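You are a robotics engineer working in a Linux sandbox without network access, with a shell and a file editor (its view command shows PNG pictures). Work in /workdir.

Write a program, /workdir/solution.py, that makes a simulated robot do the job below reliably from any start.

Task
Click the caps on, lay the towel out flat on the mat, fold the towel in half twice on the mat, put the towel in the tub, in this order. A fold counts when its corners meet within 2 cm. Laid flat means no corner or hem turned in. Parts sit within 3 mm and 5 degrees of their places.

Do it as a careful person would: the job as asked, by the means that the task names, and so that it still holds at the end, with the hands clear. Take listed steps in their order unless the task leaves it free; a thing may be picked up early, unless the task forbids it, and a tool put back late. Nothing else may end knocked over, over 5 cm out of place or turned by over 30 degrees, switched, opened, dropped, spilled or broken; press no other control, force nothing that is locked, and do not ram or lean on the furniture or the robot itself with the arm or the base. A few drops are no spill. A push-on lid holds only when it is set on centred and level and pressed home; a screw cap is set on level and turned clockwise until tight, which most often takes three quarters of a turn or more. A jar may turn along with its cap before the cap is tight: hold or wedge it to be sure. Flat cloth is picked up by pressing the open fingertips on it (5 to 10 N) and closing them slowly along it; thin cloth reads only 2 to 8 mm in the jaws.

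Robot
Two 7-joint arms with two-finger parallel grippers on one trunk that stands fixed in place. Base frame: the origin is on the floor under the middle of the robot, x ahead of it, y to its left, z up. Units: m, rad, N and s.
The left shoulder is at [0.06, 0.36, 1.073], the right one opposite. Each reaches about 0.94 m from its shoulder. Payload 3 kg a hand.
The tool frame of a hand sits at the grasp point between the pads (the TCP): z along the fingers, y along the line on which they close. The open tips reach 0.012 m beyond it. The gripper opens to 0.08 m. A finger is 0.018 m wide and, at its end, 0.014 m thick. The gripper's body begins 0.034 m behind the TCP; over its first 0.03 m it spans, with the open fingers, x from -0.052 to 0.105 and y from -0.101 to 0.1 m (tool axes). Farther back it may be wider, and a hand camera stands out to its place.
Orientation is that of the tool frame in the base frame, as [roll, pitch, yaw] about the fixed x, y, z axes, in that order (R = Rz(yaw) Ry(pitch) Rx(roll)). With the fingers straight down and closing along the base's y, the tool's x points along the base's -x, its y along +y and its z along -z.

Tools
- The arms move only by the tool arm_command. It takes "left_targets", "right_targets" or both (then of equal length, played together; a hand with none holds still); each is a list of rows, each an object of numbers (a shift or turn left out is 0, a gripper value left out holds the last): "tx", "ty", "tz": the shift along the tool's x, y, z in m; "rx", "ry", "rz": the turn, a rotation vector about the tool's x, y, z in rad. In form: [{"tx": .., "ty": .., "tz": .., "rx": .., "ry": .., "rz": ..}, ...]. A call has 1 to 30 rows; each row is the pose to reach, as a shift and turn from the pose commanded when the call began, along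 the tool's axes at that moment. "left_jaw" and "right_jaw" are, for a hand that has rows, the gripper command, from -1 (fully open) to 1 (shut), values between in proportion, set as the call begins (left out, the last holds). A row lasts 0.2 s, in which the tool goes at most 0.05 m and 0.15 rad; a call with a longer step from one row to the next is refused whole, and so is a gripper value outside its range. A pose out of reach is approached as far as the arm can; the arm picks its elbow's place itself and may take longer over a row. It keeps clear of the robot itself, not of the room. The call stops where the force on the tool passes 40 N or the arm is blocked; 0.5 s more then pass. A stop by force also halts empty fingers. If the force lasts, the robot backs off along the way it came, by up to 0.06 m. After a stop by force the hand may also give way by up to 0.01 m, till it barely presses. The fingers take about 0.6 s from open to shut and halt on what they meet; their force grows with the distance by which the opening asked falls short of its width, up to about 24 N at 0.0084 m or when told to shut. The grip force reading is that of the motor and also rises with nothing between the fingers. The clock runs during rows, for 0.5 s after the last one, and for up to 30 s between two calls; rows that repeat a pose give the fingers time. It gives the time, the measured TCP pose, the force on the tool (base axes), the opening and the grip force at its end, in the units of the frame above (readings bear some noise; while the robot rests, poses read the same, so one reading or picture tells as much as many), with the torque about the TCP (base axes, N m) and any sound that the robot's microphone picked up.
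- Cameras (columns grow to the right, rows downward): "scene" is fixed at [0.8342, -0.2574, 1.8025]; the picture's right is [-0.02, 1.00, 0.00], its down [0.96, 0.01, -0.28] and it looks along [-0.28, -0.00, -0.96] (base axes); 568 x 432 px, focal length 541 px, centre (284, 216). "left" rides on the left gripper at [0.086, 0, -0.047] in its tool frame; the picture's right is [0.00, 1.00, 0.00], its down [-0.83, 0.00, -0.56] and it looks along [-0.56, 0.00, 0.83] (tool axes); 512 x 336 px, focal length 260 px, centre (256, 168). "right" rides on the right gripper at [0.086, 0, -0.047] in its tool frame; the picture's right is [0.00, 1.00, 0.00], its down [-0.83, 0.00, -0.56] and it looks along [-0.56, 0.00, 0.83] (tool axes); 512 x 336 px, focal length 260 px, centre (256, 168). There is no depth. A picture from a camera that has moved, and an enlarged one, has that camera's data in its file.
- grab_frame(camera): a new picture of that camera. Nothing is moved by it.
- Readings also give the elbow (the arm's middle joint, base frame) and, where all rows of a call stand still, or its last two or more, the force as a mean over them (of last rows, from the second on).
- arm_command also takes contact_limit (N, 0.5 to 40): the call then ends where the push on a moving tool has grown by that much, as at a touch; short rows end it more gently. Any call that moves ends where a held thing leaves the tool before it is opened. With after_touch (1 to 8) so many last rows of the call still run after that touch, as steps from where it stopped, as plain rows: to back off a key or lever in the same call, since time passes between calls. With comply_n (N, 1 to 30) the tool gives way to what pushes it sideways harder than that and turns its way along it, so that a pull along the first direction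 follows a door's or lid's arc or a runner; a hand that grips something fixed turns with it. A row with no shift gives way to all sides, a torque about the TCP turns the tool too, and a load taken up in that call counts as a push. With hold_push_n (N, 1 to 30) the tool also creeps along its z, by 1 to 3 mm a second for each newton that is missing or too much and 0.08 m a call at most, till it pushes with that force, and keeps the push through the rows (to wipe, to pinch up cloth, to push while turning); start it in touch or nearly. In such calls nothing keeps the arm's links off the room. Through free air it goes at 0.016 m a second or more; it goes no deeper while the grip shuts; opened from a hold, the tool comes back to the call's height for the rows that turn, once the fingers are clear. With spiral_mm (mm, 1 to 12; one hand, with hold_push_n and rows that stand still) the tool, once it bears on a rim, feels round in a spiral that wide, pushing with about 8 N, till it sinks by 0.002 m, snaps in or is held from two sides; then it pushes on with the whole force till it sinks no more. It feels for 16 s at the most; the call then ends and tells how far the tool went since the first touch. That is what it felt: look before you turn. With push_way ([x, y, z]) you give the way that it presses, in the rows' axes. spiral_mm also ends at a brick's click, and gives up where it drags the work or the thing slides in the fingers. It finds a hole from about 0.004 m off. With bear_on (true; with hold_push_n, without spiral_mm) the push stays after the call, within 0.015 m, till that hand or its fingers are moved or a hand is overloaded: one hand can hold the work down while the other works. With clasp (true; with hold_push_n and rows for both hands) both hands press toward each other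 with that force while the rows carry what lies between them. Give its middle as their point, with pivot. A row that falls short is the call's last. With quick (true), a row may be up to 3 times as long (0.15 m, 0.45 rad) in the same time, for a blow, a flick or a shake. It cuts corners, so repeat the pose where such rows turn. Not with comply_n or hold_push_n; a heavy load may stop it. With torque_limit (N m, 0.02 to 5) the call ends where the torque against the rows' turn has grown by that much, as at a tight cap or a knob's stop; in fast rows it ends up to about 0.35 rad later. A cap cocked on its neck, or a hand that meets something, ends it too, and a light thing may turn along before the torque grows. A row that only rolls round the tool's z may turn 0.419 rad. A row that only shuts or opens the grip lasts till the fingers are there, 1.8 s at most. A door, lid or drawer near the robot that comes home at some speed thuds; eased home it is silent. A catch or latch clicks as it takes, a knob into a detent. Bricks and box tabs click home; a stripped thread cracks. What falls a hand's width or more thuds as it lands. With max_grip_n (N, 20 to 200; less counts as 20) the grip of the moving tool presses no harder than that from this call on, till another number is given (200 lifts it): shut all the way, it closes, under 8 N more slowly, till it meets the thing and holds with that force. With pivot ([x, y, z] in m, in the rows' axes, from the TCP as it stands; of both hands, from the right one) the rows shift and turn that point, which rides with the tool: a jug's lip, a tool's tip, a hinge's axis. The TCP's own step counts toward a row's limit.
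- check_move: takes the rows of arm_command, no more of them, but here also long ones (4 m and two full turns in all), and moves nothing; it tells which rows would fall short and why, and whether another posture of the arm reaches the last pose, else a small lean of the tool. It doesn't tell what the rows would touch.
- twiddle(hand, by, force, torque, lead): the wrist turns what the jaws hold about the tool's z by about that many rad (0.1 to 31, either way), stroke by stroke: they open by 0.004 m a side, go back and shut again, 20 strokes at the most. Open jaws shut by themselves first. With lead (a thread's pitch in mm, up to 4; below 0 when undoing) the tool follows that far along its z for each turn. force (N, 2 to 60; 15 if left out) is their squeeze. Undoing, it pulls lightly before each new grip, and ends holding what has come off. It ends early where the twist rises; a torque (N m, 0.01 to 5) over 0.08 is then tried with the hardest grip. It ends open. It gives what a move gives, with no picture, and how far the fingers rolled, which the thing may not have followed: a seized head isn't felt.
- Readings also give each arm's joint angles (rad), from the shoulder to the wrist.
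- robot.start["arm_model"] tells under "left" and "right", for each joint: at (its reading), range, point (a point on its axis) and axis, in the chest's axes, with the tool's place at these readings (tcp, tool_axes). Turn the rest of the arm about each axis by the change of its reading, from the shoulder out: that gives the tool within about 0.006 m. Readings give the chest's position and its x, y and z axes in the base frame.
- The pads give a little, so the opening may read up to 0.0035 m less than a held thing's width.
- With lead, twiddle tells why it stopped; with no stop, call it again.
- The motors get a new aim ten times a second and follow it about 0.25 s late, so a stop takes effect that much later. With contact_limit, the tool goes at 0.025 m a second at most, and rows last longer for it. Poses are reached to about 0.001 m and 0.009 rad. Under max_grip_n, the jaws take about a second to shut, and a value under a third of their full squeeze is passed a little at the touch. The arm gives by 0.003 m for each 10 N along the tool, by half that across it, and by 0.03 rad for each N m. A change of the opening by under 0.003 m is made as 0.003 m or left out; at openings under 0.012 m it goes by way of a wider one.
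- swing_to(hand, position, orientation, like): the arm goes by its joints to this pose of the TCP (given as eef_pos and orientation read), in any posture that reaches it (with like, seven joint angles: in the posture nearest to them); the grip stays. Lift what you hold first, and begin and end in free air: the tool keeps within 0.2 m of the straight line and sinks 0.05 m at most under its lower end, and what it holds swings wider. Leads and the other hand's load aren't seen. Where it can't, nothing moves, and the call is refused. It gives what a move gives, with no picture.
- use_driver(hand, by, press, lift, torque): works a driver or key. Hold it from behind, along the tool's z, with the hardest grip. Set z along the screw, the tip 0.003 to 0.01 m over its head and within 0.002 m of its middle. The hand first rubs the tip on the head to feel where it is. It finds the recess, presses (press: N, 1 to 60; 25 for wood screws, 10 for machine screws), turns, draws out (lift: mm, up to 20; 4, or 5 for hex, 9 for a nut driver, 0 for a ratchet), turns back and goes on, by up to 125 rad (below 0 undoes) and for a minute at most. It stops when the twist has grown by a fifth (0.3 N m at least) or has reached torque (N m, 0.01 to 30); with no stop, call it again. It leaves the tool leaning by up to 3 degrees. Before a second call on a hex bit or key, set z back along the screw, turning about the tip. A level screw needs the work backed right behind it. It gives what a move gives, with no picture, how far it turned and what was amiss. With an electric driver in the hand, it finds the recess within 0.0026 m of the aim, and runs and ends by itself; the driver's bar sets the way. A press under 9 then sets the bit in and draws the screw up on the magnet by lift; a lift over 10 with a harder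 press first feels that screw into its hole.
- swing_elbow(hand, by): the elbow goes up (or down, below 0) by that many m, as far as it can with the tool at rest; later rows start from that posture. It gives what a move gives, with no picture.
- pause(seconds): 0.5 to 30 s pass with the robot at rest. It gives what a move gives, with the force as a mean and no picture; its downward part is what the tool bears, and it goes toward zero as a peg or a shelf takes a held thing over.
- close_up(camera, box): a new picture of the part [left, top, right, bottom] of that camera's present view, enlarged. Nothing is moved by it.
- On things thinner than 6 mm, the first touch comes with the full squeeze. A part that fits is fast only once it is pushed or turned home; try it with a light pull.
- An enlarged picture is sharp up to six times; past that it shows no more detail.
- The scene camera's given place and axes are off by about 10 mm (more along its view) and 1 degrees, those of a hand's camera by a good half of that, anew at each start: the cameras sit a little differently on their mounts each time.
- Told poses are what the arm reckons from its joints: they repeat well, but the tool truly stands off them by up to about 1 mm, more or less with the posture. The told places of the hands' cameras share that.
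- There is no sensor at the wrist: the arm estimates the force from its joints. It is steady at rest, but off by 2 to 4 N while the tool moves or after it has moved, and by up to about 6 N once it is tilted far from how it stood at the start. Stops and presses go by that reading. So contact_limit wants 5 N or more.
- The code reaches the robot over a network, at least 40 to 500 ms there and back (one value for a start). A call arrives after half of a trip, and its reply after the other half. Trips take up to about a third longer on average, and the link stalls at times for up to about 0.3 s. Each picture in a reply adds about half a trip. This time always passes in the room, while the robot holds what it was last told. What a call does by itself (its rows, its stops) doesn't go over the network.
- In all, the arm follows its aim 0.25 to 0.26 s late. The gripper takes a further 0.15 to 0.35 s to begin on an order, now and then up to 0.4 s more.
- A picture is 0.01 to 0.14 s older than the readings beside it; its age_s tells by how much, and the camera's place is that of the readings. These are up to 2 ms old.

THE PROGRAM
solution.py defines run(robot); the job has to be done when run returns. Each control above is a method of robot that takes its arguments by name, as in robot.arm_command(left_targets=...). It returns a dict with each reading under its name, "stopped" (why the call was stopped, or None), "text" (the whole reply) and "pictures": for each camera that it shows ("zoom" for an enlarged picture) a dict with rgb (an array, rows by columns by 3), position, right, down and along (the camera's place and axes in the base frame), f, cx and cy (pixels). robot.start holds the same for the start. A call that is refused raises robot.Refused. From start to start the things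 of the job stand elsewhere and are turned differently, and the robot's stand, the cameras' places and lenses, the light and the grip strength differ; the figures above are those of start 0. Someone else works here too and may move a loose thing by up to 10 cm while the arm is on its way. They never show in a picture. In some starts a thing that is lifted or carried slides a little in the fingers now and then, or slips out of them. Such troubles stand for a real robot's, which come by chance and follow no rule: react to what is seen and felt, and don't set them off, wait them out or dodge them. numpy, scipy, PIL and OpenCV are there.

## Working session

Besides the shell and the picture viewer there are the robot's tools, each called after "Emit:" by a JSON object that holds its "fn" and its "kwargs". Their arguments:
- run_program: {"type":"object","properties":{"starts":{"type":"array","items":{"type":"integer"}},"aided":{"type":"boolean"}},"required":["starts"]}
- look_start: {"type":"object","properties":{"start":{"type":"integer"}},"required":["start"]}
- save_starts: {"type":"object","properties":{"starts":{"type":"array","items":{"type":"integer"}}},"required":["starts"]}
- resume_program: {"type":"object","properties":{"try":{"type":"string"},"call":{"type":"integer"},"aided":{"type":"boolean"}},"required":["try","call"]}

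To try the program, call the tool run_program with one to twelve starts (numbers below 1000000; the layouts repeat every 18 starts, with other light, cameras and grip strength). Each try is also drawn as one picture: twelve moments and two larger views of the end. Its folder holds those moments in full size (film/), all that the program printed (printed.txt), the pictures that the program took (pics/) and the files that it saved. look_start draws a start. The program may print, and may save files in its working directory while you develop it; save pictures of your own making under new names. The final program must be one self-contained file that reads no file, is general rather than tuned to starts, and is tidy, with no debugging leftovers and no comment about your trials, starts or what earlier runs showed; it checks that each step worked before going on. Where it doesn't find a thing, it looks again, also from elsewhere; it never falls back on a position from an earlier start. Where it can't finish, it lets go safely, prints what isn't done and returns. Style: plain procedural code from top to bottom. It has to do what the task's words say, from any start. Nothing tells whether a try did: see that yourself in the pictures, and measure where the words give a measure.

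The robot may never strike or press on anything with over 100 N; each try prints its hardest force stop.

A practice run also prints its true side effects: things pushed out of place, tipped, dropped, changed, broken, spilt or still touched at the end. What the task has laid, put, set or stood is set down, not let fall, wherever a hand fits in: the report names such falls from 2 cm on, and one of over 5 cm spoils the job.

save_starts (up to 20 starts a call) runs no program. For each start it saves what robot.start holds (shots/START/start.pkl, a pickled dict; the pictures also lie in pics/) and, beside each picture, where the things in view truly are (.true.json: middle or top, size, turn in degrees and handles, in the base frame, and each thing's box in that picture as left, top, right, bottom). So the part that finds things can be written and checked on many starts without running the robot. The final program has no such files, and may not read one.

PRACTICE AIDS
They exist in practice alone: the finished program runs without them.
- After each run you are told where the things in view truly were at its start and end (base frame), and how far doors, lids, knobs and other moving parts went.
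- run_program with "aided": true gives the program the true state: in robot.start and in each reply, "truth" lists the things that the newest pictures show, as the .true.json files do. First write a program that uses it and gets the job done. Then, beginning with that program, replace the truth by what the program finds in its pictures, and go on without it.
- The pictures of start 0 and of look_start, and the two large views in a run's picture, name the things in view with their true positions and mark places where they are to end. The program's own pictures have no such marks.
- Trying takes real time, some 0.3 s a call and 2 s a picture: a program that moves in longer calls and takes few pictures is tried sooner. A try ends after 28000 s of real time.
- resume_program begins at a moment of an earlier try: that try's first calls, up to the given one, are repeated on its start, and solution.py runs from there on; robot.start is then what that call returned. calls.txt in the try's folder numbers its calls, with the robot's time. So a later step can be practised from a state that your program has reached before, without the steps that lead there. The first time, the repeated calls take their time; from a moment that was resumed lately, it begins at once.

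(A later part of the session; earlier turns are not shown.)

```bash
cd /workdir && cat src/d_fold.py
```

```text
# ---------------------------------------------------------------- folding

LEAN = 0.34                     # hands that work close together lean toward each other by this much
DRAG = 0.175                    # how far the hands go to draw the doubled towel out on the mat


def see_folded():
    """The outline of the folded towel, seen from straight above."""
    park("left")
    poses = np.array([looking("right", W.towel - [0.03, 0.0], yaw, 0.32, 0.05) for yaw in (np.pi, 0.0)])
    travel("right", poses[np.argmax(room("right", poses, 0.08) > 0.02)], 0.08)
    outline, whole = towel_in([towel_view("right")])
    return outline if whole else see_towel()


def size_of(outline):
    """The short and the long side of the smallest oblong round an outline, and the part of it that is filled."""
    short, long = sorted(cv2.minAreaRect(np.float32(outline))[1])
    return short, long, cover_of(outline) * TOWEL_SIDE ** 2 / (short * long)


def draw_back(height):
    """Lift both hands straight up, and then further up and apart, and open them."""
    here = {side: pose_of(side) for side in SIDES}
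    move({side: [raised(pose, height), within_reach(side, pose + pose_at(0.04 * unit(pose[:2] - here[OTHER[side]][:2]), height + 0.04))]
          for side, pose in here.items()}, step=0.02)
    set_jaws(SIDES, 0.05, 1)


def lay_doubled(ways, gap=0.03):
    """Hang the towel by its crease (at the fourth pose), lay it down and open the fingers; tells whether that worked."""
    if not carry({side: way[1:4] for side, way in ways.items()}, step=0.025, rest=2):
        return False
    meet('hung')
    if not carry({side: way[4:] for side, way in ways.items()}, step=0.02):
        return False
    meet('laid')
    set_jaws(SIDES, gap, max_grip_n=200)
    return True


def first_fold_ways(grips, last):
    """From grips on both side hems up till the halves hang together (at the fourth pose), and down away from the robot."""
    left, right = (grips[side].pose[:2] for side in SIDES)
    middle, half, angle = (left + right) / 2, np.linalg.norm(left - right) / 2, wrap(heading(left - right) - np.pi / 2)
    first = last - [DRAG, 0.0]
    steps = [(middle, TOUCH + 0.06, 0), (middle, TOUCH + 0.13, 0), (first, TOUCH + 0.165, 1)]
    steps += [(xy, z, 1) for xy, z, _ in laying(first, last, 0.145)]
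    return {side: [grip.pose] + [holding_pose(side, xy - INWARD[side] * half * toward(np.pi / 2 + angle * (1 - part)),
                                              z + grip.pose[2] - TOUCH, grip.pose[3] - part * angle, (1 - part) * grip.pose[4:])
                                 for xy, z, part in steps]
            for side, grip in grips.items()}


def strip_x():
    """Where both hands have room to work on the middle of the doubled towel."""
    return max(W.mat[0] - 0.08, 0.46)


def strip_places():
    """Places where the hands can end the first fold with the towel clear of the manifold and within the left hand's reach."""
    middle, yaw, boxes = W.things["manifold"]
    turn = Rotation.from_rotvec([0, 0, yaw]).as_matrix()
    for spare, x, y in itertools.product((0.004, -0.02), strip_x() + np.array([0.06, 0.08, 0.1]),
                                         np.clip(W.mat[1] + [0.0, 0.016, 0.028], -0.33, W.mat[1] + 0.028)):
        edge = np.linspace([x - DRAG, y - 0.146, TABLE], [x + 0.02, y - 0.146, TABLE], 20) - [*middle, 0]
        if box_gap(edge @ turn, np.zeros(20), boxes) > spare:
            yield np.array([x, y])


def centre_on_hem(side, grip):
    """Shift a grip along its closing line, half way to the towel's middle as the camera of the hand above it sees that."""
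    view, along, reach = look(side), left_of(toward(grip.pose[3])), np.arange(-0.17, 0.17, 0.0005)
    pixels = project(view, np.c_[grip.pose[:2] + np.outer(reach, along), np.full(len(reach), MAT_TOP + 0.001)])
    cloth = reach[cv2.remap(np.float32(red(view)), np.float32(pixels[None]), None, cv2.INTER_LINEAR)[0] > 0.5]
    say('chord', side[0], len(cloth) and ((cloth[-1] - cloth[0]) * 1000, (cloth[-1] + cloth[0]) * 500 * np.sign(along[0])))
    if len(cloth) and 0.28 < cloth[-1] - cloth[0] < 0.305:
        grip.pose[:2] += (cloth[0] + cloth[-1]) / 4 * along
    true_offset(side, grip)


def first_fold(ends):
    """Lift the towel by the middle of its side hems and lay it down doubled; tells whether the hands did so."""
    options = {side: hem_grips(side, (near + far) / 2 + 0.02 * INWARD[side] * left_of(along), along)
               for side, (near, far) in ends.items() for along in [unit(far - near)]}
    plan = plan_hands(options, strip_places(), first_fold_ways)
    say('fold plan', [len(o) for o in options.values()], plan and ([g.pose[3:] for g in plan[0].values()], plan[1]['right'], plan[2] - W.mat))
    if plan is None:
        return False
    grips, tucks, last = plan
    go_above(grips, tucks, 0.12)
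    for side, grip in grips.items():
        centre_on_hem(side, grip)
    if not pinch_ridges(grips):
        let_go(*SIDES)
        return False
    W.towel = last - [0.06, 0.0]
    if not lay_doubled(first_fold_ways(grips, last)):
        return False
    move({side: pose_of(side) + pose_at((0.035, 0.0), 0.0) for side in SIDES}, step=0.015)      # tips the crease over
    draw_back(0.04)
    return True


def abreast(steps):
    """Ways of the hands, leaning toward each other, for steps of middle, height, span and the left one's bearing."""
    return {side: np.array([within_reach(side, pose_at(xy, z + 0.002, in_yaw_range(side, xy, heading(inward)), LEAN * inward))
                            for middle, z, span, angle in steps
                            for inward in [INWARD[side] * toward(angle)] for xy in [middle - inward * span / 2]])
            for side in SIDES}


def roomiest(choices):
    """The first of several pairs of ways on which the arms have room, or else the roomiest, and the elbows' tucks for it."""
    tried = []
    for ways in choices:
        for tucks in ((-0.06, -0.06), (-0.1, 0.0), (0.0, 0.0), (0.0, -0.1)):
            tucks = dict(zip(SIDES, tucks))
            tried.append((way_room(ways, {side: posture(side, ways[side][0], tucks[side])[0][0] for side in SIDES}), ways, tucks))
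            if tried[-1][0] > 0.002:
                say('room', len(tried), tried[-1][0])
                return ways, tucks
    say('NO ROOM', max(t[0] for t in tried))
    return max(tried, key=lambda choice: choice[0])[1:]


def second_fold_ways(near, far):
    """Ways from grips on the middle of the strip's hems and of its crease up (to the fourth pose), and down to the left."""
    span, angle = np.linalg.norm(near - far), heading(far - near) + np.pi
    middle = (near + far) / 2
    for x, back, end in itertools.product(strip_x() + np.array([0.0, -0.03, 0.03]), (0.125, 0.1, 0.075), (0.1, 0.078, 0.056)):
        first, last = np.array([x, middle[1] - back]), np.array([x, W.mat[1] + end])
        steps = [(middle, TOUCH + z, span, angle) for z in (0.0, 0.06, 0.13)] + [(first, TOUCH + 0.155, span, np.pi)]
        yield abreast(steps + [(xy, z, span, np.pi) for xy, z, _ in laying(first, last, 0.133)])


def hems_in(view, xy, ahead):
    """Where the lower hem lies, along a line through a point, and how far it sticks out from under the upper one."""
    along, found = np.arange(-0.025, 0.04, 0.00025), []
    for aside in np.linspace(-0.028, 0.028, 9):
        pixels = project(view, np.c_[xy + aside * left_of(ahead) + np.outer(along, ahead), np.full(len(along), MAT_TOP + 0.002)])
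        is_red, light = (cv2.remap(np.float32(image), np.float32(pixels[None]), None, cv2.INTER_LINEAR)[0]
                         for image in (red(view), channels(view)[1]))
        first = np.argmax(np.convolve(is_red, np.ones(8) / 8)[7:] > 0.9)
        dark = light[first:] < 0.7 * np.median(light[first:])
        bands = np.flatnonzero(dark[1:] & ~dark[:-1])
        found.append((along[first], 0.00025 * min([band for band in bands if band > 12], default=0)))
    lower, bare = np.transpose(found)
    return xy + np.median(lower) * ahead, np.percentile(bare, 25)


def bare_lower_hem(hem, ahead, overhang):
    """Push the middle of the upper hem back till the fingertips can bear on the lower one; returns where to pinch."""
    pose = within_reach("left", pose_at(hem, TOUCH + 0.002, heading(ahead), LEAN * ahead))
    park("right")
    travel("left", pose, RIDGE, 0.85, -0.06, 0.035)
    for attempt in range(4):
        view = close_look("left", [[*(hem + (x, y)), MAT_TOP] for x in (-0.04, 0.04) for y in (-0.04, 0.04)], 2)
        lower, bare = hems_in(view, hem, ahead)
        hem_dump(view); say('hems', (lower - hem) @ ahead, bare, overhang); meet('hems')
        if bare > 0.0075 or attempt == 3:
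            return lower + max(0.007, bare - 0.0035) * ahead
        press = pose + pose_at(lower - hem + (bare + 0.035) * ahead, 0.0)
        push = pose_at((max(0.013 - bare, 0.008) + (0.0 if bare or attempt else overhang)) * ahead, 0.0)
        move({"left": raised(press, 0.02)})
        bear_down({"left": press}, 0.0005)
        move({"left": pose_of("left") + push}, step=0.004)
        move({"left": [raised(press + push, 0.02), raised(pose, 0.035)]}, step=0.03)


def second_fold():
    """Pinch both layers of the strip across its middle and lay it down doubled again; tells whether the hands did so."""
    outline = see_folded()
    short, long, filled = size_of(outline)
    snap('strip', W.view, outline); say('STRIP', short, long, filled); meet('FOLD1'); dump('strip', outline)
    if not (0.135 < short < 0.159 and 0.275 < long < 0.315 and filled > 0.92):
        return False
    ends = named(frame_of(outline))
    middle, ahead = np.mean([*ends.values()], (0, 1)), -left_of(unit(ends["left"].mean(0) - ends["right"].mean(0)))
    across = (outline - middle)[abs((outline - middle) @ left_of(ahead)) < 0.04] @ ahead
    hem, crease = np.median(across[across < 0]), np.median(across[across > 0])
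    near = bare_lower_hem(middle + hem * ahead, ahead, np.clip(2 * (crease - hem - 0.148), 0.0, 0.012))
    ways, tucks = roomiest(second_fold_ways(near, middle + (crease - 0.005) * ahead))
    grips = {side: SimpleNamespace(pose=way[0], gap=RIDGE) for side, way in ways.items()}
    go_above(grips, tucks)
    true_offset2(grips)
    if not pinch_ridges(grips, 0.002, "left"):
        let_go(*SIDES)
        return False
    W.towel = (ways["left"][-1, :2] + ways["right"][-1, :2]) / 2 - [0.0, 0.06]
    if not lay_doubled(ways):
        return False
    say('release', *[pose_of(side)[:2] - W.mat for side in SIDES])
    draw_back(0.04)
    return True


# ---------------------------------------------------------------- into the tub

# How the hands bring the hanging towel over the tub's rim: how far beyond the tub's middle, and how high.
TUB_WAY = ((-0.06, 0.19), (-0.06, 0.16), (-0.085, 0.15), (-0.085, 0.14), (-0.03, 0.105), (0.01, 0.06), (0.04, 0.02),
           (0.058, 0.012))


def tub_ways(near, far):
    """Ways from grips on the last crease up above the tub (to the fourth pose), and over its rim down into it."""
    tub, yaw, _ = W.things["tub"]
    span, angle, onward = np.linalg.norm(near - far), heading(far - near) + np.pi, toward(yaw + np.pi / 2)
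    steps = [((near + far) / 2, TOUCH + z, span, angle) for z in (0.0, 0.08, 0.19)]
    return abreast(steps + [(tub + y * onward, TOUCH + z, span, np.pi + yaw) for y, z in TUB_WAY])


def gather_crease(poses, tucks, outward):
    """Set one finger of each hand on the folded towel and draw its crease up against it with the other."""
    steps = [(gap, {side: pose + pose_at(0.375 * gap * outward, 0.001, 0.0, -0.1 * outward) for side, pose in poses.items()})
             for gap in (0.038, 0.026, 0.014)]
    widest, first = steps[0]
    go_above({side: SimpleNamespace(pose=pose, gap=widest) for side, pose in first.items()}, tucks)
    bear_down(first, 0.0)
    for gap, step in steps[1:]:
        if move(step, gaps=dict.fromkeys(SIDES, gap), rest=1):
            move(step, gaps=dict.fromkeys(SIDES, gap), rest=1)
    set_jaws(SIDES, 0.0, max_grip_n=20)
    show('scooped', 'left'); show('scooped', 'right'); meet('scooped')
    if opening("left") > 0.008 or opening("right") > 0.008:
        set_jaws(SIDES, 0.0, 3)
        show('again', 'left'); show('again', 'right')
    return all(0.0028 < opening(side) < 0.009 for side in SIDES)


def put_in_tub(outline):
    """Take the folded towel by both ends of its last crease and lay it into the tub; tells whether the hands did so."""
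    for _ in range(3):
        near, far = named(frame_of(outline))["left"]
        ahead = unit(far - near)
        outward = left_of(ahead)
        near, far = near - 0.024 * outward, far - 0.024 * outward
        see_tub()
        ways, tucks = roomiest(tub_ways(near + inset * ahead, far - (inset - 0.006) * ahead) for inset in (0.015, 0.011))
        if gather_crease({side: way[0] for side, way in ways.items()}, tucks, outward):
            if not lay_doubled(ways, 0.02):
                return False
            W.towel = W.things["tub"][0]
            draw_back(0.07)
            return True
        set_jaws(SIDES, 0.03)
        draw_back(0.04)
        outline = see_folded()
        snap('regrip', W.view, outline); meet('REGRIP')
    return False


def lies_in_tub():
    """Look into the tub from straight above; tells whether the towel lies in it, still folded."""
    park("right")
    see_tub()
    tub, yaw, _ = W.things["tub"]
    poses = np.array([looking("left", tub, turn, 0.34, 0.0) for turn in (-np.pi, -np.pi / 2, 0.0)])
    travel("left", poses[np.argmax(room("left", poses, 0.08) > 0.02)], 0.08)
    view = look("left")
    W.view = view
    outline, _ = towel_in([bench_map(view, red(view), TABLE + 0.007)])
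    if outline is None:
        return False
    short, long, filled = size_of(outline)
    snap('tub', view, outline); say('TUB', short, long, filled, abs((outline - tub) @ np.array([toward(yaw), toward(yaw + np.pi / 2)]).T).max()); meet('TUB'); dump('TUB', outline)
    inside = abs((outline - tub) @ np.array([toward(yaw), toward(yaw + np.pi / 2)]).T).max() < 0.103
    return inside and short > 0.125 and long < 0.168 and filled > 0.88


# ---------------------------------------------------------------- the job

PATIENCE = 1500                 # seconds for the towel
ONE_ROUND = 300                 # and for one more round of spreading and folding it


def fold_and_stow(ends):
    """Fold the flat towel twice and put it in the tub; tells whether all of that turned out well."""
    W.done = 2
    if not (first_fold(ends) and second_fold()):
        return False
    outline = see_folded()
    short, long, filled = size_of(outline)
    snap('packet', W.view, outline); say('PACKET', short, long, filled); meet('FOLD2'); dump('FOLD2', outline); keep()
    spare = 0.01 * (W.now["t"] > W.deadline - ONE_ROUND)
    if not (short > 0.135 - spare and long < 0.156 + spare and filled > 0.925 - 4 * spare):
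        return False
    W.done = 3
    return put_in_tub(outline) and lies_in_tub()


def do_the_towel():
    """Spread the towel, fold it and put it away; where that turns out badly, shake it out and begin again."""
    see_tub()
    W.towel = W.head = W.mat + [0.12, 0.33]
    last = None
    while not fold_and_stow(spread_towel(last)):
        say('FAILED')
        if W.now["t"] > W.deadline - ONE_ROUND / 2:
            raise Unfinished("the towel did not come to lie neatly")
        W.done, last = 1, "one"
        shake_out()


def clear_hands():
    """Put down what the hands still hold and take them out of the way."""
    full = [side for side in SIDES if 0.0011 < opening(side) < 0.023]
    if W.mat is not None:
        if full:
            put_down(full)
        park("right", "left")


def run(robot):
    steps = ("click the caps on", "lay the towel out flat", "fold it twice", "put it in the tub")
    begin(robot)
    try:
        find_mat()
        cap_the_ports()
        W.done, W.deadline = 1, W.now["t"] + PATIENCE
        do_the_towel()
        W.done = len(steps)
    except (Unfinished, robot.Refused) as trouble:
        print(f"Stopped: {trouble}.")
    try:
        clear_hands()
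    except robot.Refused as refusal:
        print(f"The hands could not be taken away: {refusal}.")
    print("The job is done." if W.done == len(steps) else f"Not done: {', '.join(steps[W.done:])}.")
```

```bash
cd /workdir && cat src/b_caps.py
```

```text
# ---------------------------------------------------------------- finding caps and ports

CAP_RADIUS = 0.010
CAP_HEIGHT = 0.017
PORT_TOP = 0.7875
CAP_HOLD = 0.757                # height of the TCP at a cap on the table
CAP_SEATED = 0.7925             # and with that cap home on its port
LEANS = (0.0, 0.2, -0.2, 0.35, -0.35, 0.5)
PORT_PLACES = 0.038 * np.array([-1.5, -0.5, 0.5, 1.5])
MANIFOLD = np.array([[-0.075, 0.075, -0.02, 0.02, 0.77],
                     *([place - 0.01, place + 0.01, -0.01, 0.01, 0.793] for place in PORT_PLACES)])


def yellow(view):
    """Where a picture shows the yellow of the caps or the brass of the ports."""
    r, g, b = channels(view)
    return (np.minimum(r, g) - b > 0.22 * np.maximum(r, g) + 4) & (g > 0.68 * r) & (g < 1.1 * r)


def disc_mean(image, radius, inner=0.0):
    """The mean of an image over a disc or ring (in cells) round each point."""
    span = np.arange(-int(radius), int(radius) + 1)
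    distance = np.hypot(*np.meshgrid(span, span))
    kernel = np.float32((distance <= radius) & (distance >= inner))
    return cv2.filter2D(np.float32(image), -1, kernel / kernel.sum(), borderType=cv2.BORDER_CONSTANT)


def cylinder_mask(view, xy, low, high, radius):
    """The pixels that an upright cylinder covers."""
    rim = xy + radius * toward(np.linspace(0, 2 * np.pi, 16, endpoint=False)).T
    pixels = project(view, np.vstack([np.c_[rim, [z] * 16] for z in (low, high)]))
    mask = np.zeros(view.rgb.shape[:2], np.uint8)
    return cv2.fillConvexPoly(mask, cv2.convexHull(np.int32(np.clip(pixels, -1e4, 1e4) * 8)), 1, shift=3) > 0


def find_bore(view, near, within=0.004):
    """The middle of an open port's dark bore near a point, or None."""
    cell, half = 0.00025, within + 0.008
    corner = near - half
    r, g, _ = channels(view)
    light = from_above(view, r + g, corner, (2 * half,) * 2, PORT_TOP, cell)
    core, rim = disc_mean(light, 0.002 / cell), disc_mean(light, 0.0062 / cell, 0.0046 / cell)
    offsets = np.stack(np.indices(light.shape), -1) * cell - half
    darkness = np.where(np.linalg.norm(offsets, axis=-1) < within, core / (rim + 1), 9)
    best = np.unravel_index(darkness.argmin(), light.shape)
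    if darkness[best] > 0.6 or core[best] == 0:
        return None
    middle = offsets[best]
    for _ in range(3):
        bore = (np.linalg.norm(offsets - middle, axis=-1) < 0.0046) & (light < 0.7 * core[best] + 0.3 * rim[best])
        if not bore.any():
            return None
        middle = offsets[bore].mean(0)
    return near + middle


def row_of_ports(spots):
    """The places of four evenly spaced ports that lie nearest to four spots."""
    return np.mean(spots, 0) + np.outer(PORT_PLACES, unit(PORT_PLACES @ spots))


def find_ports(view):
    """Find the manifold as an evenly spaced row of four yellow spots; tells which ports are open."""
    cell, corner = 0.001, W.mat + [-0.3, -0.42]
    spots = from_above(view, np.float32(yellow(view)), corner, (0.56, 0.5), PORT_TOP - 0.008, cell)
    score = cv2.GaussianBlur(disc_mean(spots, 9) - disc_mean(spots, 20, 14), (0, 0), 2)
    peaks = corner + cell * np.argwhere((score == cv2.dilate(score, np.ones((21, 21)))) & (score > 0.15))
    best, least = None, 0.006
    for a, b in itertools.combinations(peaks, 2):
        spots = peaks[np.linalg.norm(row_of_ports([a, a, b, b])[:, None] - peaks, axis=-1).argmin(1)]
        misfit = np.linalg.norm(row_of_ports(spots) - spots, axis=1).max()
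        if "manifold" in W.things:
            misfit += min(0.002, 0.1 * np.linalg.norm(spots.mean(0) - W.things["manifold"][0])) - 0.002
        if misfit < least:
            best, least = spots, misfit
    if best is None:
        return None
    bores = [find_bore(view, spot, 0.005) for spot in best]
    places = np.array([spot if bore is None else bore for spot, bore in zip(best, bores)])
    is_open = np.array([bore is not None for bore in bores])
    along = unit(PORT_PLACES @ places)
    middle = np.average(places - np.outer(PORT_PLACES, along), 0, 1 + 4 * is_open)
    W.things["manifold"] = (middle, heading(along), MANIFOLD)
    return is_open


def ports_now():
    middle, yaw, _ = W.things["manifold"]
    return middle + np.outer(PORT_PLACES, toward(yaw))


def find_caps(view, middle, reach, cell):
    """The loose caps within reach of a point: where a cap's foot and its top would both be yellow."""
    mask = yellow(view)
    for port in ports_now():
        mask &= ~cylinder_mask(view, port, 0.768, 0.793, 0.0115)
    if has_cap():
        tcp = measured("right")[0]
        mask &= ~cylinder_mask(view, tcp[:2], tcp[2] - 0.02, tcp[2] + 0.005, 0.018)
    corner, score = middle - reach - 0.014, 0.0
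    for z in (TABLE + 0.001, TABLE + CAP_HEIGHT - 0.002):
        plane = from_above(view, np.float32(mask), corner, (2 * reach + 0.028,) * 2, z, cell)
        score += disc_mean(plane, 0.0095 / cell) - 0.2 * disc_mean(plane, 0.013 / cell, 0.011 / cell)
    places = corner + cell * np.stack(np.indices(score.shape), -1)
    offsets = places - W.mat
    score[(abs(places - middle).max(-1) > reach) | (offsets[..., 0] > 0.2)
          | ((offsets[..., 0] > 0.135) & (abs(offsets[..., 1] + 0.27) < 0.06))] = 0
    caps = []
    while score.max() > 1.4:
        near = np.linalg.norm(places - places[np.unravel_index(score.argmax(), score.shape)], axis=-1)
        caps.append(places[(near < 0.004) & (score > score.max() - 0.03)].mean(0))
        score[near < 0.017] = 0
    return caps


# ---------------------------------------------------------------- capping

def survey():
    """Look over the right part of the bench; returns the open ports and the loose caps."""
    caps, is_open = [], None
    for offset, yaw, distance, slant in (((-0.03, -0.24), 0.0, 0.34, 0.2), ((-0.03, -0.26), -1.4, 0.33, 0.4),
                                         ((0.0, -0.12), 0.3, 0.4, 0.4)):
        travel("right", looking("right", W.mat + offset, yaw, distance, slant))
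        view = look("right")
        if find_ports(view) is None:
            continue
        seen = find_ports(close_look("right", np.c_[ports_now(), [PORT_TOP] * 4], 20))
        is_open = is_open if seen is None else seen
        caps += [xy for xy in find_caps(view, W.mat + [-0.05, -0.12], 0.3, 0.001)
                 if all(np.linalg.norm(xy - cap) > 0.012 for cap in caps)]
        if is_open is not None and len(caps) + has_cap() == is_open.sum():
            break
    if is_open is None:
        raise Unfinished("the manifold was not found")
    return list(ports_now()[is_open]), caps


def has_cap():
    return 0.015 < opening("right") < 0.023


def holding(hold, above=0.0):
    """The pose of the right hand for a hold on a cap: it leans about its closing line."""
    return pose_at(hold.xy - hold.shy * toward(hold.yaw), hold.z + 0.006 * abs(hold.lean) + above,
                   hold.yaw, hold.lean * toward(hold.yaw))


def holds_at(xy, z, others, shy=0.0):
    """For each lean, the roomiest hold on a cap among others; `shy` keeps the pads back from its middle."""
    post = np.array([[-0.008, 0.008, -0.008, 0.008, TABLE + CAP_HEIGHT if z < 0.77 else 0.793]])
    things = [(other, 0.0, post) for other in others if np.linalg.norm(other - xy) > 0.01]
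    if z < 0.77:
        things.append(W.things["manifold"])
    best = []
    for lean in LEANS:
        options = []
        for tuck in (0.0, 0.1, 0.2):
            holds = [SimpleNamespace(xy=xy, z=z, shy=shy, lean=lean, yaw=yaw, tuck=tuck)
                     for yaw in np.arange(-2.9, 3.0, 0.125)]
            for hold, space in zip(holds, room("right", [holding(hold) for hold in holds], 0.034, things, tuck)):
                hold.merit = min(space, 0.012) - 0.0005 * abs(hold.yaw) - 0.004 * abs(lean) - 0.007 * tuck
            options += holds
        best.append(max(options, key=lambda hold: hold.merit))
    return best


def go_over(hold, above, gap=None):
    travel("right", holding(hold), gap, 0.825, hold.tuck, above)


def take_cap(hold):
    """Look at a cap from close by and grip it; tells whether it is in the fingers."""
    go_over(hold, 0.06, 0.034)
    seen = find_caps(close_look("right", [[*hold.xy, 0.75]], 70), hold.xy, 0.005, 0.00025)
    say('seen', [xy - hold.xy for xy in seen])
    if not seen or abs(seen[0] - hold.xy).max() > 0.0045:
        return False
    hold.xy = seen[0]
    if not move({"right": [holding(hold, 0.04), holding(hold)]}, step=0.005, contact_limit=8):
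        stand(["right"], gap=0.0, max_grip_n=200)
    show('took', 'right')
    move({"right": holding(hold, 0.06)}, step=0.025, gaps=None if has_cap() else {"right": 0.034})
    return has_cap()


def let_go_of_cap():
    stand(["right"], gap=0.03)
    move({"right": raised(pose_of("right"), 0.04)})


def set_cap_down(taken, caps):
    """Stand the cap that is in the fingers on a free place of the mat."""
    spots = [W.mat + (x, y) for x in (0.0, -0.08, 0.06) for y in (-0.08, -0.03, 0.02)]
    spot = max(spots, key=lambda xy: min(0.14, *np.linalg.norm(np.array([*caps, *ports_now()]) - xy, axis=1)))
    hold = holds_at(spot, taken.z, caps)[LEANS.index(taken.lean)]
    go_over(hold, 0.02)
    move({"right": holding(hold, -0.003)}, step=0.002, contact_limit=5)
    let_go_of_cap()


def press_down(**options):
    stand(["right"], 10, hold_push_n=26, push_way=(-measured("right")[1][2]).tolist(), **options)
    show('pressed %s %d' % (options, W.snaps), 'right')


def push_cap_on(hold):
    """Find the port's bore from close by, set the held cap on it and press until it snaps."""
    go_over(hold, 0.033)
    bore = find_bore(close_look("right", [[*hold.xy, PORT_TOP]], 45), hold.xy, 0.008)
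    say('bore', None if bore is None else bore - hold.xy)
    if bore is None or not has_cap():
        return
    hold.xy, snaps = bore, W.snaps
    if move({"right": [holding(hold, 0.018), holding(hold, -0.008)]}, step=0.002, contact_limit=7):
        show('touch %d' % W.snaps, 'right')
        if pose_of("right")[2] > holding(hold, 0.006)[2]:
            press_down(spiral_mm=4)
        if W.snaps == snaps and pose_of("right")[2] < holding(hold, 0.006)[2]:
            press_down()
    if W.snaps > snaps:
        let_go_of_cap()
    else:
        move({"right": holding(hold, 0.04)}, step=0.01)


def press_caps_home():
    """Press on every cap with shut fingertips."""
    for port in ports_now():
        hold = max(holds_at(port, 0.805, ports_now()), key=lambda hold: hold.merit)
        go_over(hold, 0.02, 0.0)
        if move({"right": holding(hold, -0.007)}, step=0.002, contact_limit=7):
            press_down()
        move({"right": holding(hold, 0.025)})


def cap_the_ports():
    taken = None
    park("left")
    for _ in range(16):
        ports, caps = survey()
        say('survey', len(ports), np.array(caps).round(3).tolist(), W.snaps, has_cap())
        if has_cap():
            set_cap_down(taken, caps)
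            continue
        if not ports or not caps:
            break
        sets = holds_at(min(ports, key=lambda xy: xy[1]), CAP_SEATED, ports_now())
        enough = min(0.003, max(hold.merit for hold in sets) - 0.002)
        pairs = [pair for cap in caps for pair in zip(holds_at(cap, CAP_HOLD, caps), sets)]
        taken, seat = max(pairs, key=lambda pair: min(pair[0].merit, pair[1].merit) + 0.1 * pair[0].merit)
        hemmed_in = [cap for cap in caps if abs(cap - W.mat).max() > 0.13]
        if not hemmed_in or (taken.merit > 0.002 and seat.merit > enough):
            say('plan', taken, seat)
            if take_cap(taken):
                push_cap_on(seat)
        else:
            taken = max((hold for cap in hemmed_in for shy in (0.0, 0.004)
                         for hold in holds_at(cap, CAP_HOLD + 0.004, caps, shy)), key=lambda hold: hold.merit)
            say('aside', taken)
            if take_cap(taken):
                set_cap_down(taken, caps)
    if ports:
        raise Unfinished(f"{len(ports)} of the ports have no cap")
    if W.snaps < len(PORT_PLACES):
        press_caps_home()
```

```bash
cd /workdir && cat dev/dev.py; cat dev/zm.py; cat dev/w4.py; cat dev/mk.sh; cat dev/brief.py
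```

```text
# ---------------------------------------------------------------- development only
import time, json, pickle, os
np.set_printoptions(precision=4, suppress=True, linewidth=200)
class Log:
    def __init__(self, robot):
        self.r = robot; self.start = robot.start; self.Refused = robot.Refused; self.n = 0
        self.put('start', {}, robot.start)
    def put(self, name, kw, r):
        with open('log.jsonl', 'a') as f:
            f.write(json.dumps({'n': self.n, 'call': name, 'kw': kw, 'r': {k: v for k, v in r.items() if k not in ('pictures', 'text')}}, default=lambda o: np.asarray(o).tolist()) + '\n')
        if name == 'swing_to' and abs(np.array(r[kw['hand'] + '_joint angles']) - kw['like']).max() > 0.1: say('POSTURE', np.round(kw['like'], 2), np.round(r[kw['hand'] + '_joint angles'], 2))
        odd = [f'{k}: {v}' for k, v in r.items() if 'reach' in k or 'short' in k]
        if name != 'check_move' and ((r.get('stopped') and 'contact_limit' not in kw) or odd): say('ODD', (r.get('stopped') or '')[11:75], str(odd)[:90] if odd else '')
    def __getattr__(self, name):
        def f(**kw):
            r = getattr(self.r, name)(**kw); self.n += 1; self.put(name, kw, r)
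            if r.get('t', 0) > getattr(W, 'cap', 1e9): raise Unfinished('cap')
            return r
        return f
def tidy(x):
    if isinstance(x, SimpleNamespace): return '<' + ' '.join(f'{k}={tidy(v)}' for k, v in vars(x).items()) + '>'
    if isinstance(x, (tuple, list)): return '(' + ','.join(str(tidy(v)) for v in x) + ')'
    if isinstance(x, (bool, np.bool_)): return 'TF'[not x]
    if isinstance(x, (float, np.floating)): return '%.4g' % x
    if isinstance(x, np.ndarray): return np.round(x, 3)
    return x
def guarded(job):
    import traceback
    try: job()
    except Unfinished as e: say('UNFINISHED', e)
    except Exception: say('CRASH', traceback.format_exc()[-900:])
    keep()
def say(*a):
    with open('notes.txt', 'a') as f:
        print('[%d %.0fs]' % (getattr(getattr(W, 'robot', None), 'n', 0), getattr(W, 'now', {}).get('t', 0)), *[tidy(x) for x in a], file=f)
def thing(name):
    return [t for t in W.now.get('truth', []) if t['name'] == name]
def show(tag, side):
    say(tag, side[0], 'z%.1f' % ((pose_of(side)[2] - 0.752) * 1000), 'F%.1f' % W.now[side + '_contact_force'][2], 'gap%.1f' % (1000 * opening(side)), 'STOP' if W.now.get('stopped') else '')
def own(tag=''):
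    t = thing('towel')
    say('true', tag, ' '.join('(%d,%d,%d)' % tuple(c) for c in np.round((np.array(t[0]['own_corners']) - [*W.mat, TABLE]) * 1000)) + ' open %s' % t[0]['lies_open'] if t else None)
def start_key(st): return '%.1f %.3f %.3f %.3f' % (st['pictures']['scene']['f'], *st['pictures']['scene']['position'])
def number():
    return json.load(open('/workdir/cache/keys.json'))[start_key(W.robot.start)]
def which(): return number() % 18
def keep():
    pickle.dump({k: v for k, v in vars(W).items() if k not in ('robot', 'now', 'view')}, open('state.pkl', 'wb'))
def quick_begin(robot):
    begin(Log(robot))
    f = f'/workdir/cache/{number()}.pkl'
    if os.path.exists(f): vars(W).update(pickle.load(open(f, 'rb')))
    else:
        find_mat(); keep(); say('calibrated'); pickle.dump({k: getattr(W, k) for k in ('mat', 'error', 'cast')}, open(f, 'wb'))
def last():
    return {k: v for k, v in W.last.items() if k != 'pictures'}
NPIC = [0]
def snap(tag, view, outline=None, marks=()):
    "top view with marks; x runs up, y runs left as the robot sees it"
    im = from_above(view, view.rgb, W.mat + [-0.3, -0.3], (0.56, 0.86), MAT_TOP + 0.002, CELL).copy()
    px = lambda p: tuple(int(v) for v in ((np.asarray(p)[:2] - W.mat + 0.3) / CELL)[::-1])
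    if outline is not None:
        for p in outline[::4]: cv2.circle(im, px(p), 0, (255, 255, 255), -1)
    for p in marks: cv2.circle(im, px(p), 4, (255, 255, 0), 1)
    im = im[::-1, ::-1].copy()
    t = thing('towel')
    for k, c in enumerate(t[0]['own_corners'] if t else []):
        q = np.array(px(c)); q = (im.shape[1] - 1 - int(q[0]), im.shape[0] - 1 - int(q[1]))
        cv2.circle(im, q, 2, (0, 255, 255), -1); cv2.putText(im, '%d:%d' % (k, round((c[2] - MAT_TOP) * 1000)), (q[0] + 4, q[1] - 4), 0, 0.45, (0, 255, 255), 1)
    NPIC[0] += 1
    cv2.imwrite('s%02d_%s.jpg' % (NPIC[0], tag), im[..., ::-1])
def brief(corners):
    return ' '.join('(%d,%d:%d)' % (*((c.xy - W.mat) * 1000), c.square * 100) for c in corners)
def resume_begin(robot, run):
    s = int(run.split('start')[1])
    log = Log(robot); now = dict(robot.start)
    first = json.loads(open(f'/workdir/runs/{run}/log.jsonl').readline())['r']
    log.start = pickle.load(open(f'/workdir/shots/{s}/start.pkl', 'rb'))
    begin(log); W.now.update({k: v for k, v in now.items()})
    vars(W).update(pickle.load(open(f'/workdir/runs/{run}/state.pkl', 'rb')))
def peek(tag, side, xy, half=0.05, z=0.745):
    "enlarged picture round a point"
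    v = close_look(side, [[xy[0] + a, xy[1] + b, z] for a in (-half, half) for b in (-half, half)], 2)
    NPIC[0] += 1
    cv2.imwrite('s%02d_%s.jpg' % (NPIC[0], tag), v.rgb[..., ::-1])
    return v
def true_corners():
    return np.array(thing('towel')[0]['own_corners'])
def variant():
    for k in range(20):
        try: os.mkdir(f'/workdir/dev/lock{k}'); return k
        except FileExistsError: pass
def replay(run, numbers):
    L = [json.loads(l) for l in open(f'/workdir/runs/{run}/log.jsonl')]
    for n in numbers:
        if L[n]['call'] not in ('grab_frame', 'close_up'): call(L[n]['call'], **L[n]['kw'])
def true_things():
    T = [t for c in ('scene', 'left', 'right') for t in json.load(open(f'/workdir/shots/{which()}/pics/000_{c}.true.json'))['things']]
    m = [t for t in T if t['name'] == 'glue manifold'][0]
    W.things['manifold'] = (np.array(m['centre'][:2]), np.radians(m['yaw']), MANIFOLD)
    W.things['tub'] = (W.mat + [-0.1, 0.325], 0.0, TUB)
def tcorner(k):
    C = true_corners()[:, :2]
    return C[k], unit(C[k - 2] - C[k])
def tstate(tag, k):
    if not thing('towel'): return say(tag, 'unseen')
    C = true_corners()
    say(tag, 'k%d' % k, 'sides %d %d diag %d z %d' % tuple(1000 * v for v in (*(np.linalg.norm(C[k, :2] - C[(k + j) % 4, :2]) for j in (1, 3, 2)), C[k, 2] - MAT_TOP)), ((C[k, :2] - W.mat) * 1000).round())
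def meet(tag):
    if not thing('towel'): return say(tag, 'unseen')
    C = true_corners()
    say(tag, 'MAX%d' % max(1000 * np.linalg.norm(a - b) for a, b in itertools.combinations(C, 2)), ' '.join('%d,%d,%d' % tuple(c) for c in np.round((C - [*W.mat, TABLE]) * 1000)))
def hem_dump(v):
    NPIC[0] += 1; cv2.imwrite('s%02d_hem.jpg' % NPIC[0], v.rgb[..., ::-1]); pickle.dump(v, open('hem%d.pkl' % NPIC[0], 'wb'))
def dump(tag, outline):
    pickle.dump((outline, true_corners() if thing('towel') else None, W.view), open('%s%d.pkl' % (tag, NPIC[0]), 'wb'))
def shot(tag, cams=('left', 'right')):
    NPIC[0] += 1
    cv2.imwrite('s%02d_%s.jpg' % (NPIC[0], tag), np.hstack([look(c).rgb[..., ::-1] for c in cams]))
def true_offset(side, grip):
    if not thing('towel'): return
    C = true_corners()[:, :2]; C = C[np.argsort(C[:, 1] * INWARD[side])[:2]]; C = C[np.argsort(C[:, 0])]
    say('offset', side[0], '%.1f' % (1000 * (grip.pose[:2] - C.mean(0)) @ unit(C[1] - C[0])), 'len %.1f' % (1000 * np.linalg.norm(C[1] - C[0])))
def true_offset2(grips):
    if not thing('towel'): return
    C = true_corners()[:, :2]; C = C[np.argsort(C[:, 1])]; a, b = C[:2].mean(0), C[2:].mean(0)
    say('offset2', *['%.1f' % (1000 * (g.pose[:2] - (a + b) / 2) @ unit(b - a)) for g in grips.values()])
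def job():
    do_the_towel(); say('DONE'); clear_hands(); meet('END')
def shake_out():
    raise Unfinished('no second round')
def params(v):
    W.v = v; W.deadline = 1e9; W.cap = 540; W.backs = [(0.028,), (0.028, 0.0), (0.028,), ()][v % 4]
def run(robot):
    quick_begin(robot); true_things(); params(0)
    guarded(job)
#!/bin/bash
cd /workdir; rm -rf dev/lock*; cat src/[a-y]_*.py dev/dev.py "$@" > solution.py; python3 -m py_compile solution.py; date
import sys, re
for run in sys.argv[1:]:
    out = []
    for l in open(run + '/notes.txt'):
        n, rest = re.match(r'\[(\d+) \d+s\] (.*)', l).groups() if l.startswith('[') else ('', l.strip())
        w = rest.split()
        if not w: continue
        if w[0] == 'did': out.append(f'{w[1]}@{n}')
        elif w[0] == 'unroll': out.append('U%d' % (1000 * float(w[1])))
        elif w[0] == 'SEEN' and float(w[1]) > 0.6: out.append('c%s/t%d' % (w[1].lstrip('0')[:4], max(map(float, re.findall(r'\[([^\]]*)\]', rest)[1].split()))))
        elif w[0] == 'true' and w[1] == 'FLAT': out.append(f'FLAT@{n}z' + ','.join(re.findall(r',(-?\d+)\)', rest)))
        elif w[0] == 'offset': out.append('o' + w[2])
        elif w[0] == 'hems' and w[1][0] != 'M': out.append('b%d' % (1000 * float(w[2])))
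        elif w[0] in ('ridge',): out.append('%s%s' % (w[2], w[5][3:]))
        elif w[0] in ('scooped', 'again') and w[1] in 'lr': out.append('%s%s%s' % (w[0][0].upper(), w[1], w[4][3:]))
        elif w[0] in ('STRIP', 'PACKET') or (w[0] == 'TUB' and w[1][0] != 'M'): out.append('%s(%d,%d,%.2f)' % (w[0][0], 1000 * float(w[1]), 1000 * float(w[2]), float(w[3])))
        elif w[0] in ('FOLD2', 'TUB', 'REGRIP'): out.append(w[0] + w[1][3:])
        elif w[0] in ('FAILED', 'DONE', 'CRASH', 'CARRY', 'REFUSED'): out.append(w[0] + '@' + n)
        elif w[0] == 'NO' and w[1] == 'STROKE': out.append('NOSTROKE')
        elif w[0] == 'UNFINISHED' and w[1] == 'cap': out.append('cap')
    print(run[5:], ' '.join(out))
```

```bash
cd /workdir && python3 dev/brief.py runs/086_start*; echo; tail -n 25 runs/086_start0/notes.txt | cut -c1-200; echo; tail -n 25 runs/086_start6/notes.txt | cut -c1-200
```

```text
086_start0 one@19 r2.4 aslant@34 hem@55 c.933/t1 c.965/t2 c.990/t2 c1.01/t3 FLAT@149z2,4,4,2 o0.4 o0.6 l2.4 r2.4 S(151,295,0.96) b0 b10 l4.8 r0.0 r3.1 P(154,169,0.88) FOLD238 FAILED@218
086_start11 one@19 r3.0 aslant@34 hem@53 c.946/t1 c.963/t1 c1.00/t4 FLAT@114z2,3,3,2 o-1.2 o-0.4 l3.0 r3.0 S(152,298,0.96) b0 b9 l4.0 r3.2 P(148,149,0.95) FOLD214 Sl9.2 Sr8.4 Al9.2 Ar8.4 REGRIP15 Sl7.4 Sr7.0 T(152,159,0.94) TUB18 DONE@230
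086_start12 one@19 r2.9 aslant@34 hem@55 c.933/t3 c.970/t2 c.980/t3 c.980/t2 c.985/t3 c.985/t2 c.991/t2 FLAT@217z3,3,2,2 FAILED@217
086_start13 one@19 r2.4 aslant@34 hem@53 c.944/t1 c.965/t3 c.989/t3 c1.01/t2 FLAT@144z2,4,9,4 o3.7 o3.6 l2.4 r2.4 S(151,296,0.96) b0 b9 l3.8 r3.2 P(148,152,0.96) FOLD215 Sl11.5 Sr3.5 Al11.5 Ar3.5 REGRIP12 Sl11.5 Sr6.6 Al11.5 Ar6.6 REGRIP10 Sl11.9 Sr2.8 Al11.9 Ar3.2 REGRIP13 FAILED@297
086_start14 one@37 r2.5 aslant@52 hem@71 c.934/t2 c.998/t1 c1.03/t1 FLAT@128z4,2,2,2 o0.3 o-0.9 l2.5 r2.5 S(153,298,0.96) b0 b10 l4.6 r3.3 P(149,151,0.96) FOLD214 Sl9.5 Sr4.0 Al9.5 Ar4.0 REGRIP12 Sl10.9 Sr3.4 Al10.9 Ar3.4 REGRIP13 cap
086_start15 U20 one@32 r2.4 aslant@47 hem@66 c.961/t2 c.968/t3 c.989/t3 c1.00/t2 FLAT@153z2,4,2,2 o-0.2 o-0.1 l2.4 r2.4 S(152,298,0.96) b0 b10 l3.5 r3.2 P(148,152,0.95) FOLD212 Sl12.2 Sr4.1 Al12.2 Ar4.1 REGRIP10 Sl11.9 Sr3.8 Al11.9 Ar3.8 REGRIP10 Sl12.2 Sr4.1 Al12.2 Ar4.1 cap
086_start17 one@19 r2.5 aslant@34 hem@53 c.944/t1 c1.00/t1 c1.01/t1 FLAT@113z3,4,2,2 o-0.0 o-0.1 l2.5 r2.5 S(152,297,0.96) b0 b9 l4.3 r3.2 P(148,151,0.96) FOLD213 Sl11.2 Sr4.3 Al11.2 Ar4.3 REGRIP12 Sl12.2 Sr6.5 Al12.2 Ar6.5 REGRIP11 Sl11.9 Sr4.3 Al11.9 Ar4.3 REGRIP11 FAILED@266
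086_start3 U25 one@32 tips@51 bared@61 None@67 U26 one@101 None@106 one@128 None@133 one@154 r2.6 aslant@169 hem@190 c.930/t12 c.960/t4 c.996/t14 c1.01/t4 FLAT@277z2,4,5,2 o-4.9 o2.0 l2.5 r2.5 S(151,297,0.97) b0 cap
086_start6 one@19 r2.6 aslant@35 hem@54 c.907/t1 c.981/t3 c1.00/t3 FLAT@112z13,3,2,2 o0.3 o-2.8 l2.2 r0.0 r2.2 S(152,297,0.96) b0 b5 b9 l2.2 r1.9 l3.7 P(151,161,0.92) FOLD229 FAILED@192
086_start7 U16 one@32 r2.5 aslant@47 None@53 one@72 tips@89 bared@99 None@105 one@124 tips@141 None@147 one@168 one@187 tips@205 None@211 U14 one@249 U8 one@258 cap
086_start8 one@19 r2.5 aslant@34 hem@53 c.901/t42 U42 c.903/t51 U50 c.903/t50 U49 c.899/t2 c.933/t2 c.985/t1 c1.00/t2 FLAT@191z4,3,2,2 o1.7 o-0.9 l0.3 r0.0 l2.5 r2.5 S(152,297,0.95) b0 b10 l4.3 r1.9 P(149,151,0.94) FOLD212 cap
086_start9 U14 one@32 None@37 one@57 U11 one@66 U11 one@76 None@82 one@101 None@106 one@125 U14 one@134 U11 one@144 U12 one@154 U11 one@164 U9 one@174 None@180 one@199 r2.6 aslant@214 hem@234 one@257 r2.2 aslant@272 hem@292 c.888/t31 U31 cap

[155 281s] offset l 0.4 len 293.0
[156 281s] chord r (296,-3)
[156 281s] offset r 0.6 len 293.0
[160 289s] ridge 2.5 l z3.5 F3.8 gap2.4 
[160 289s] ridge 2.5 r z2.9 F5.6 gap2.4 
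[161 293s] hung MAX293 -193,-149,33 -185,-148,34 -186,144,34 -192,143,30
[162 296s] laid MAX295 -150,-150,5 -149,-150,2 -151,145,2 -154,143,2
[178 326s] STRIP 0.1517 0.2958 0.9636
[178 326s] FOLD1 MAX295 -150,-150,5 -149,-150,2 -151,145,2 -154,143,2
[182 334s] hems -0.00375 0 0
[182 334s] hems MAX295 -150,-150,5 -149,-150,2 -151,145,2 -154,143,2
[188 341s] hems -0.00425 0.0105 0
[188 341s] hems MAX295 -148,-146,4 -148,-150,2 -151,145,2 -153,141,3
[188 341s] room 1 0.012
[193 350s] offset2 1.3 1.5
[197 357s] ridge 2.0 l z5.1 F2.8 gap4.8 
[197 357s] ridge 2.0 r z5.1 F5.8 gap0.0 
[201 364s] ridge 3.0 r z4.9 F6.3 gap3.1 
[202 367s] hung MAX51 -128,-145,25 -134,-125,21 -160,-116,23 -162,-107,35
[203 371s] laid MAX38 -130,-33,10 -137,-35,4 -160,-30,6 -165,-18,6
[204 374s] release [-0.15   0.099] [-0.01  0.1 ]
[218 397s] PACKET 0.1548 0.1697 0.8767
[218 397s] FOLD2 MAX38 -130,-33,10 -137,-35,4 -160,-30,6 -165,-18,6
[218 397s] FAILED
[218 397s] UNFINISHED no second round

[128 244s] ridge 3.5 r z3.1 F2.2 gap2.2 
[129 247s] hung MAX292 -151,-117,36 -124,-118,36 -143,174,31 -144,170,33
[130 251s] laid MAX289 -96,-111,25 -90,-114,2 -100,175,2 -101,174,4
[146 278s] STRIP 0.152 0.297 0.9579
[146 278s] FOLD1 MAX289 -96,-111,25 -90,-114,2 -100,175,2 -101,174,4
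[150 288s] hems -0.00075 0 0
[150 288s] hems MAX289 -96,-111,25 -90,-114,2 -100,175,2 -101,174,4
[154 292s] ODD  ['left hand out of reach, approached as far as the arm can: row 3 (row 3: the arm is stret
[156 295s] hems -0.001 0.005 0
[156 295s] hems MAX290 -97,-110,23 -90,-114,2 -100,176,2 -99,174,4
[161 301s] ODD  ['left hand out of reach, approached as far as the arm can: row 1 (row 1: the arm is stret
[162 302s] hems -0.00125 0.0095 0
[162 302s] hems MAX289 -98,-108,22 -90,-114,2 -100,175,2 -98,174,4
[162 302s] room 1 0.012
[167 314s] offset2 -5.5 -7.8
[171 322s] ridge 2.0 l z5.4 F6.0 gap2.2 
[171 322s] ridge 2.0 r z5.0 F5.6 gap1.9 
[175 330s] ridge 3.0 l z5.2 F6.5 gap3.7 
[176 334s] hung MAX37 -108,-136,57 -95,-115,33 -97,-113,29 -100,-107,49
[177 338s] laid MAX29 -108,-13,17 -102,-33,2 -99,-28,2 -106,-4,3
[178 340s] release [-0.098  0.1  ] [0.039 0.101]
[192 366s] PACKET 0.1513 0.1617 0.9186
[192 366s] FOLD2 MAX29 -106,-13,19 -102,-33,2 -99,-28,2 -106,-4,3
[192 366s] FAILED
[192 366s] UNFINISHED no second round
```

```bash
cd /workdir && ls runs/086_start7/*.jpg runs/086_start9/*.jpg runs/086_start3/*.jpg | tr '\n' ' '; cat dev/mont.py; grep -E "stroke|pinch|tail|unroll" runs/086_start6/notes.txt | cut -c1-160; python3 dev/mont.py 3 600 runs/086_start7/s0[1-9]*.jpg
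```

```text
runs/086_start3/s01_unroll.jpg runs/086_start3/s02_heap.jpg runs/086_start3/s03_one.jpg runs/086_start3/s04_two.jpg runs/086_start3/s05_apex.jpg runs/086_start3/s06_letgo.jpg runs/086_start3/s07_unroll.jpg runs/086_start3/s08_heap.jpg runs/086_start3/s09_one.jpg runs/086_start3/s10_letgo.jpg runs/086_start3/s11_one.jpg runs/086_start3/s12_letgo.jpg runs/086_start3/s13_one.jpg runs/086_start3/s14_two.jpg runs/086_start3/s15_two.jpg runs/086_start3/s16_flat.jpg runs/086_start3/s17_flat.jpg runs/086_start3/s18_flat.jpg runs/086_start3/s19_flat.jpg runs/086_start3/s20_strip.jpg runs/086_start3/s21_hem.jpg runs/086_start7/s01_unroll.jpg runs/086_start7/s02_heap.jpg runs/086_start7/s03_one.jpg runs/086_start7/s04_two.jpg runs/086_start7/s05_letgo.jpg runs/086_start7/s06_one.jpg runs/086_start7/s07_two.jpg runs/086_start7/s08_apex.jpg runs/086_start7/s09_letgo.jpg runs/086_start7/s10_one.jpg runs/086_start7/s11_two.jpg runs/086_start7/s12_apex.jpg runs/086_start7/s13_letgo.jpg runs/086_start7/s14_one.jpg runs/086_start7/s15_one.jpg runs/086_start7/s16_two.jpg runs/086_start7/s17_apex.jpg runs/086_start7/s18_letgo.jpg runs/086_start7/s19_unroll.jpg runs/086_start7/s20_heap.jpg runs/086_start7/s21_one.jpg runs/086_start7/s22_unroll.jpg runs/086_start9/s01_unroll.jpg runs/086_start9/s02_heap.jpg runs/086_start9/s03_one.jpg runs/086_start9/s04_letgo.jpg runs/086_start9/s05_one.jpg runs/086_start9/s06_unroll.jpg runs/086_start9/s07_unroll.jpg runs/086_start9/s08_letgo.jpg runs/086_start9/s09_one.jpg runs/086_start9/s10_letgo.jpg runs/086_start9/s11_one.jpg runs/086_start9/s12_unroll.jpg runs/086_start9/s13_unroll.jpg runs/086_start9/s14_unroll.jpg runs/086_start9/s15_unroll.jpg runs/086_start9/s16_unroll.jpg runs/086_start9/s17_letgo.jpg runs/086_start9/s18_one.jpg runs/086_start9/s19_two.jpg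 runs/086_start9/s20_two.jpg runs/086_start9/s21_one.jpg runs/086_start9/s22_two.jpg runs/086_start9/s23_two.jpg runs/086_start9/s24_unroll.jpg import sys, glob
from PIL import Image, ImageDraw
def mont(files,out,cols=3,scale=1.0):
    ims=[Image.open(f).convert('RGB') for f in files]
    if scale > 10:   # fit every picture into a cell this wide
        w=int(scale); h=int(scale*0.655); ims=[i.resize((int(i.width*min(w/i.width,h/i.height)),int(i.height*min(w/i.width,h/i.height))),Image.LANCZOS) for i in ims]
    else:
        w=int(max(i.width for i in ims)*scale); h=int(max(i.height for i in ims)*scale); ims=[i.resize((int(i.width*scale),int(i.height*scale)),Image.LANCZOS) for i in ims]
    rows=(len(ims)+cols-1)//cols
    M=Image.new('RGB',(w*cols,h*rows))
    for k,(i,f) in enumerate(zip(ims,files)):
        d=ImageDraw.Draw(i); t='/'.join(f.split('/')[-3:]).replace('pics/','').replace('runs/','').replace('_start','/').replace('.jpg','')
        d.rectangle([0,0,6*len(t)+4,12],fill=(0,0,0)); d.text((2,0),t,fill=(255,255,0))
        M.paste(i,(w*(k%cols),h*(k//cols)))
    M.save(out)
if __name__=='__main__':
    cols=int(sys.argv[1]); scale=float(sys.argv[2])
    mont(sys.argv[3:],'/workdir/pics/m.png',cols,scale)
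[16 31s] pinch X [1. 3.] 0 lean0.0 l z0.8 F-0.5 gap2.2 
[22 44s] tail 0.388 0.8476 0.4987 1
[39 75s] tail 0.3448 2.156e-08 0.5331 1
[47 92s] pinch X [ 0. -1.] 0 lean0.0 r z1.4 F-1.2 gap2.6 
[73 146s] stroke l y-1.6 l0.4 g0 s40 F[-4. -3.  2.] r y0.8 l0.0 g16 s6 F[-1. -1.  1.]
[97 191s] stroke l y-0.8 l0.0 g16 s7 F[ 1. -0.  1.] r y-1.0 l0.4 g16 s26 F[0. 1. 0.]
```

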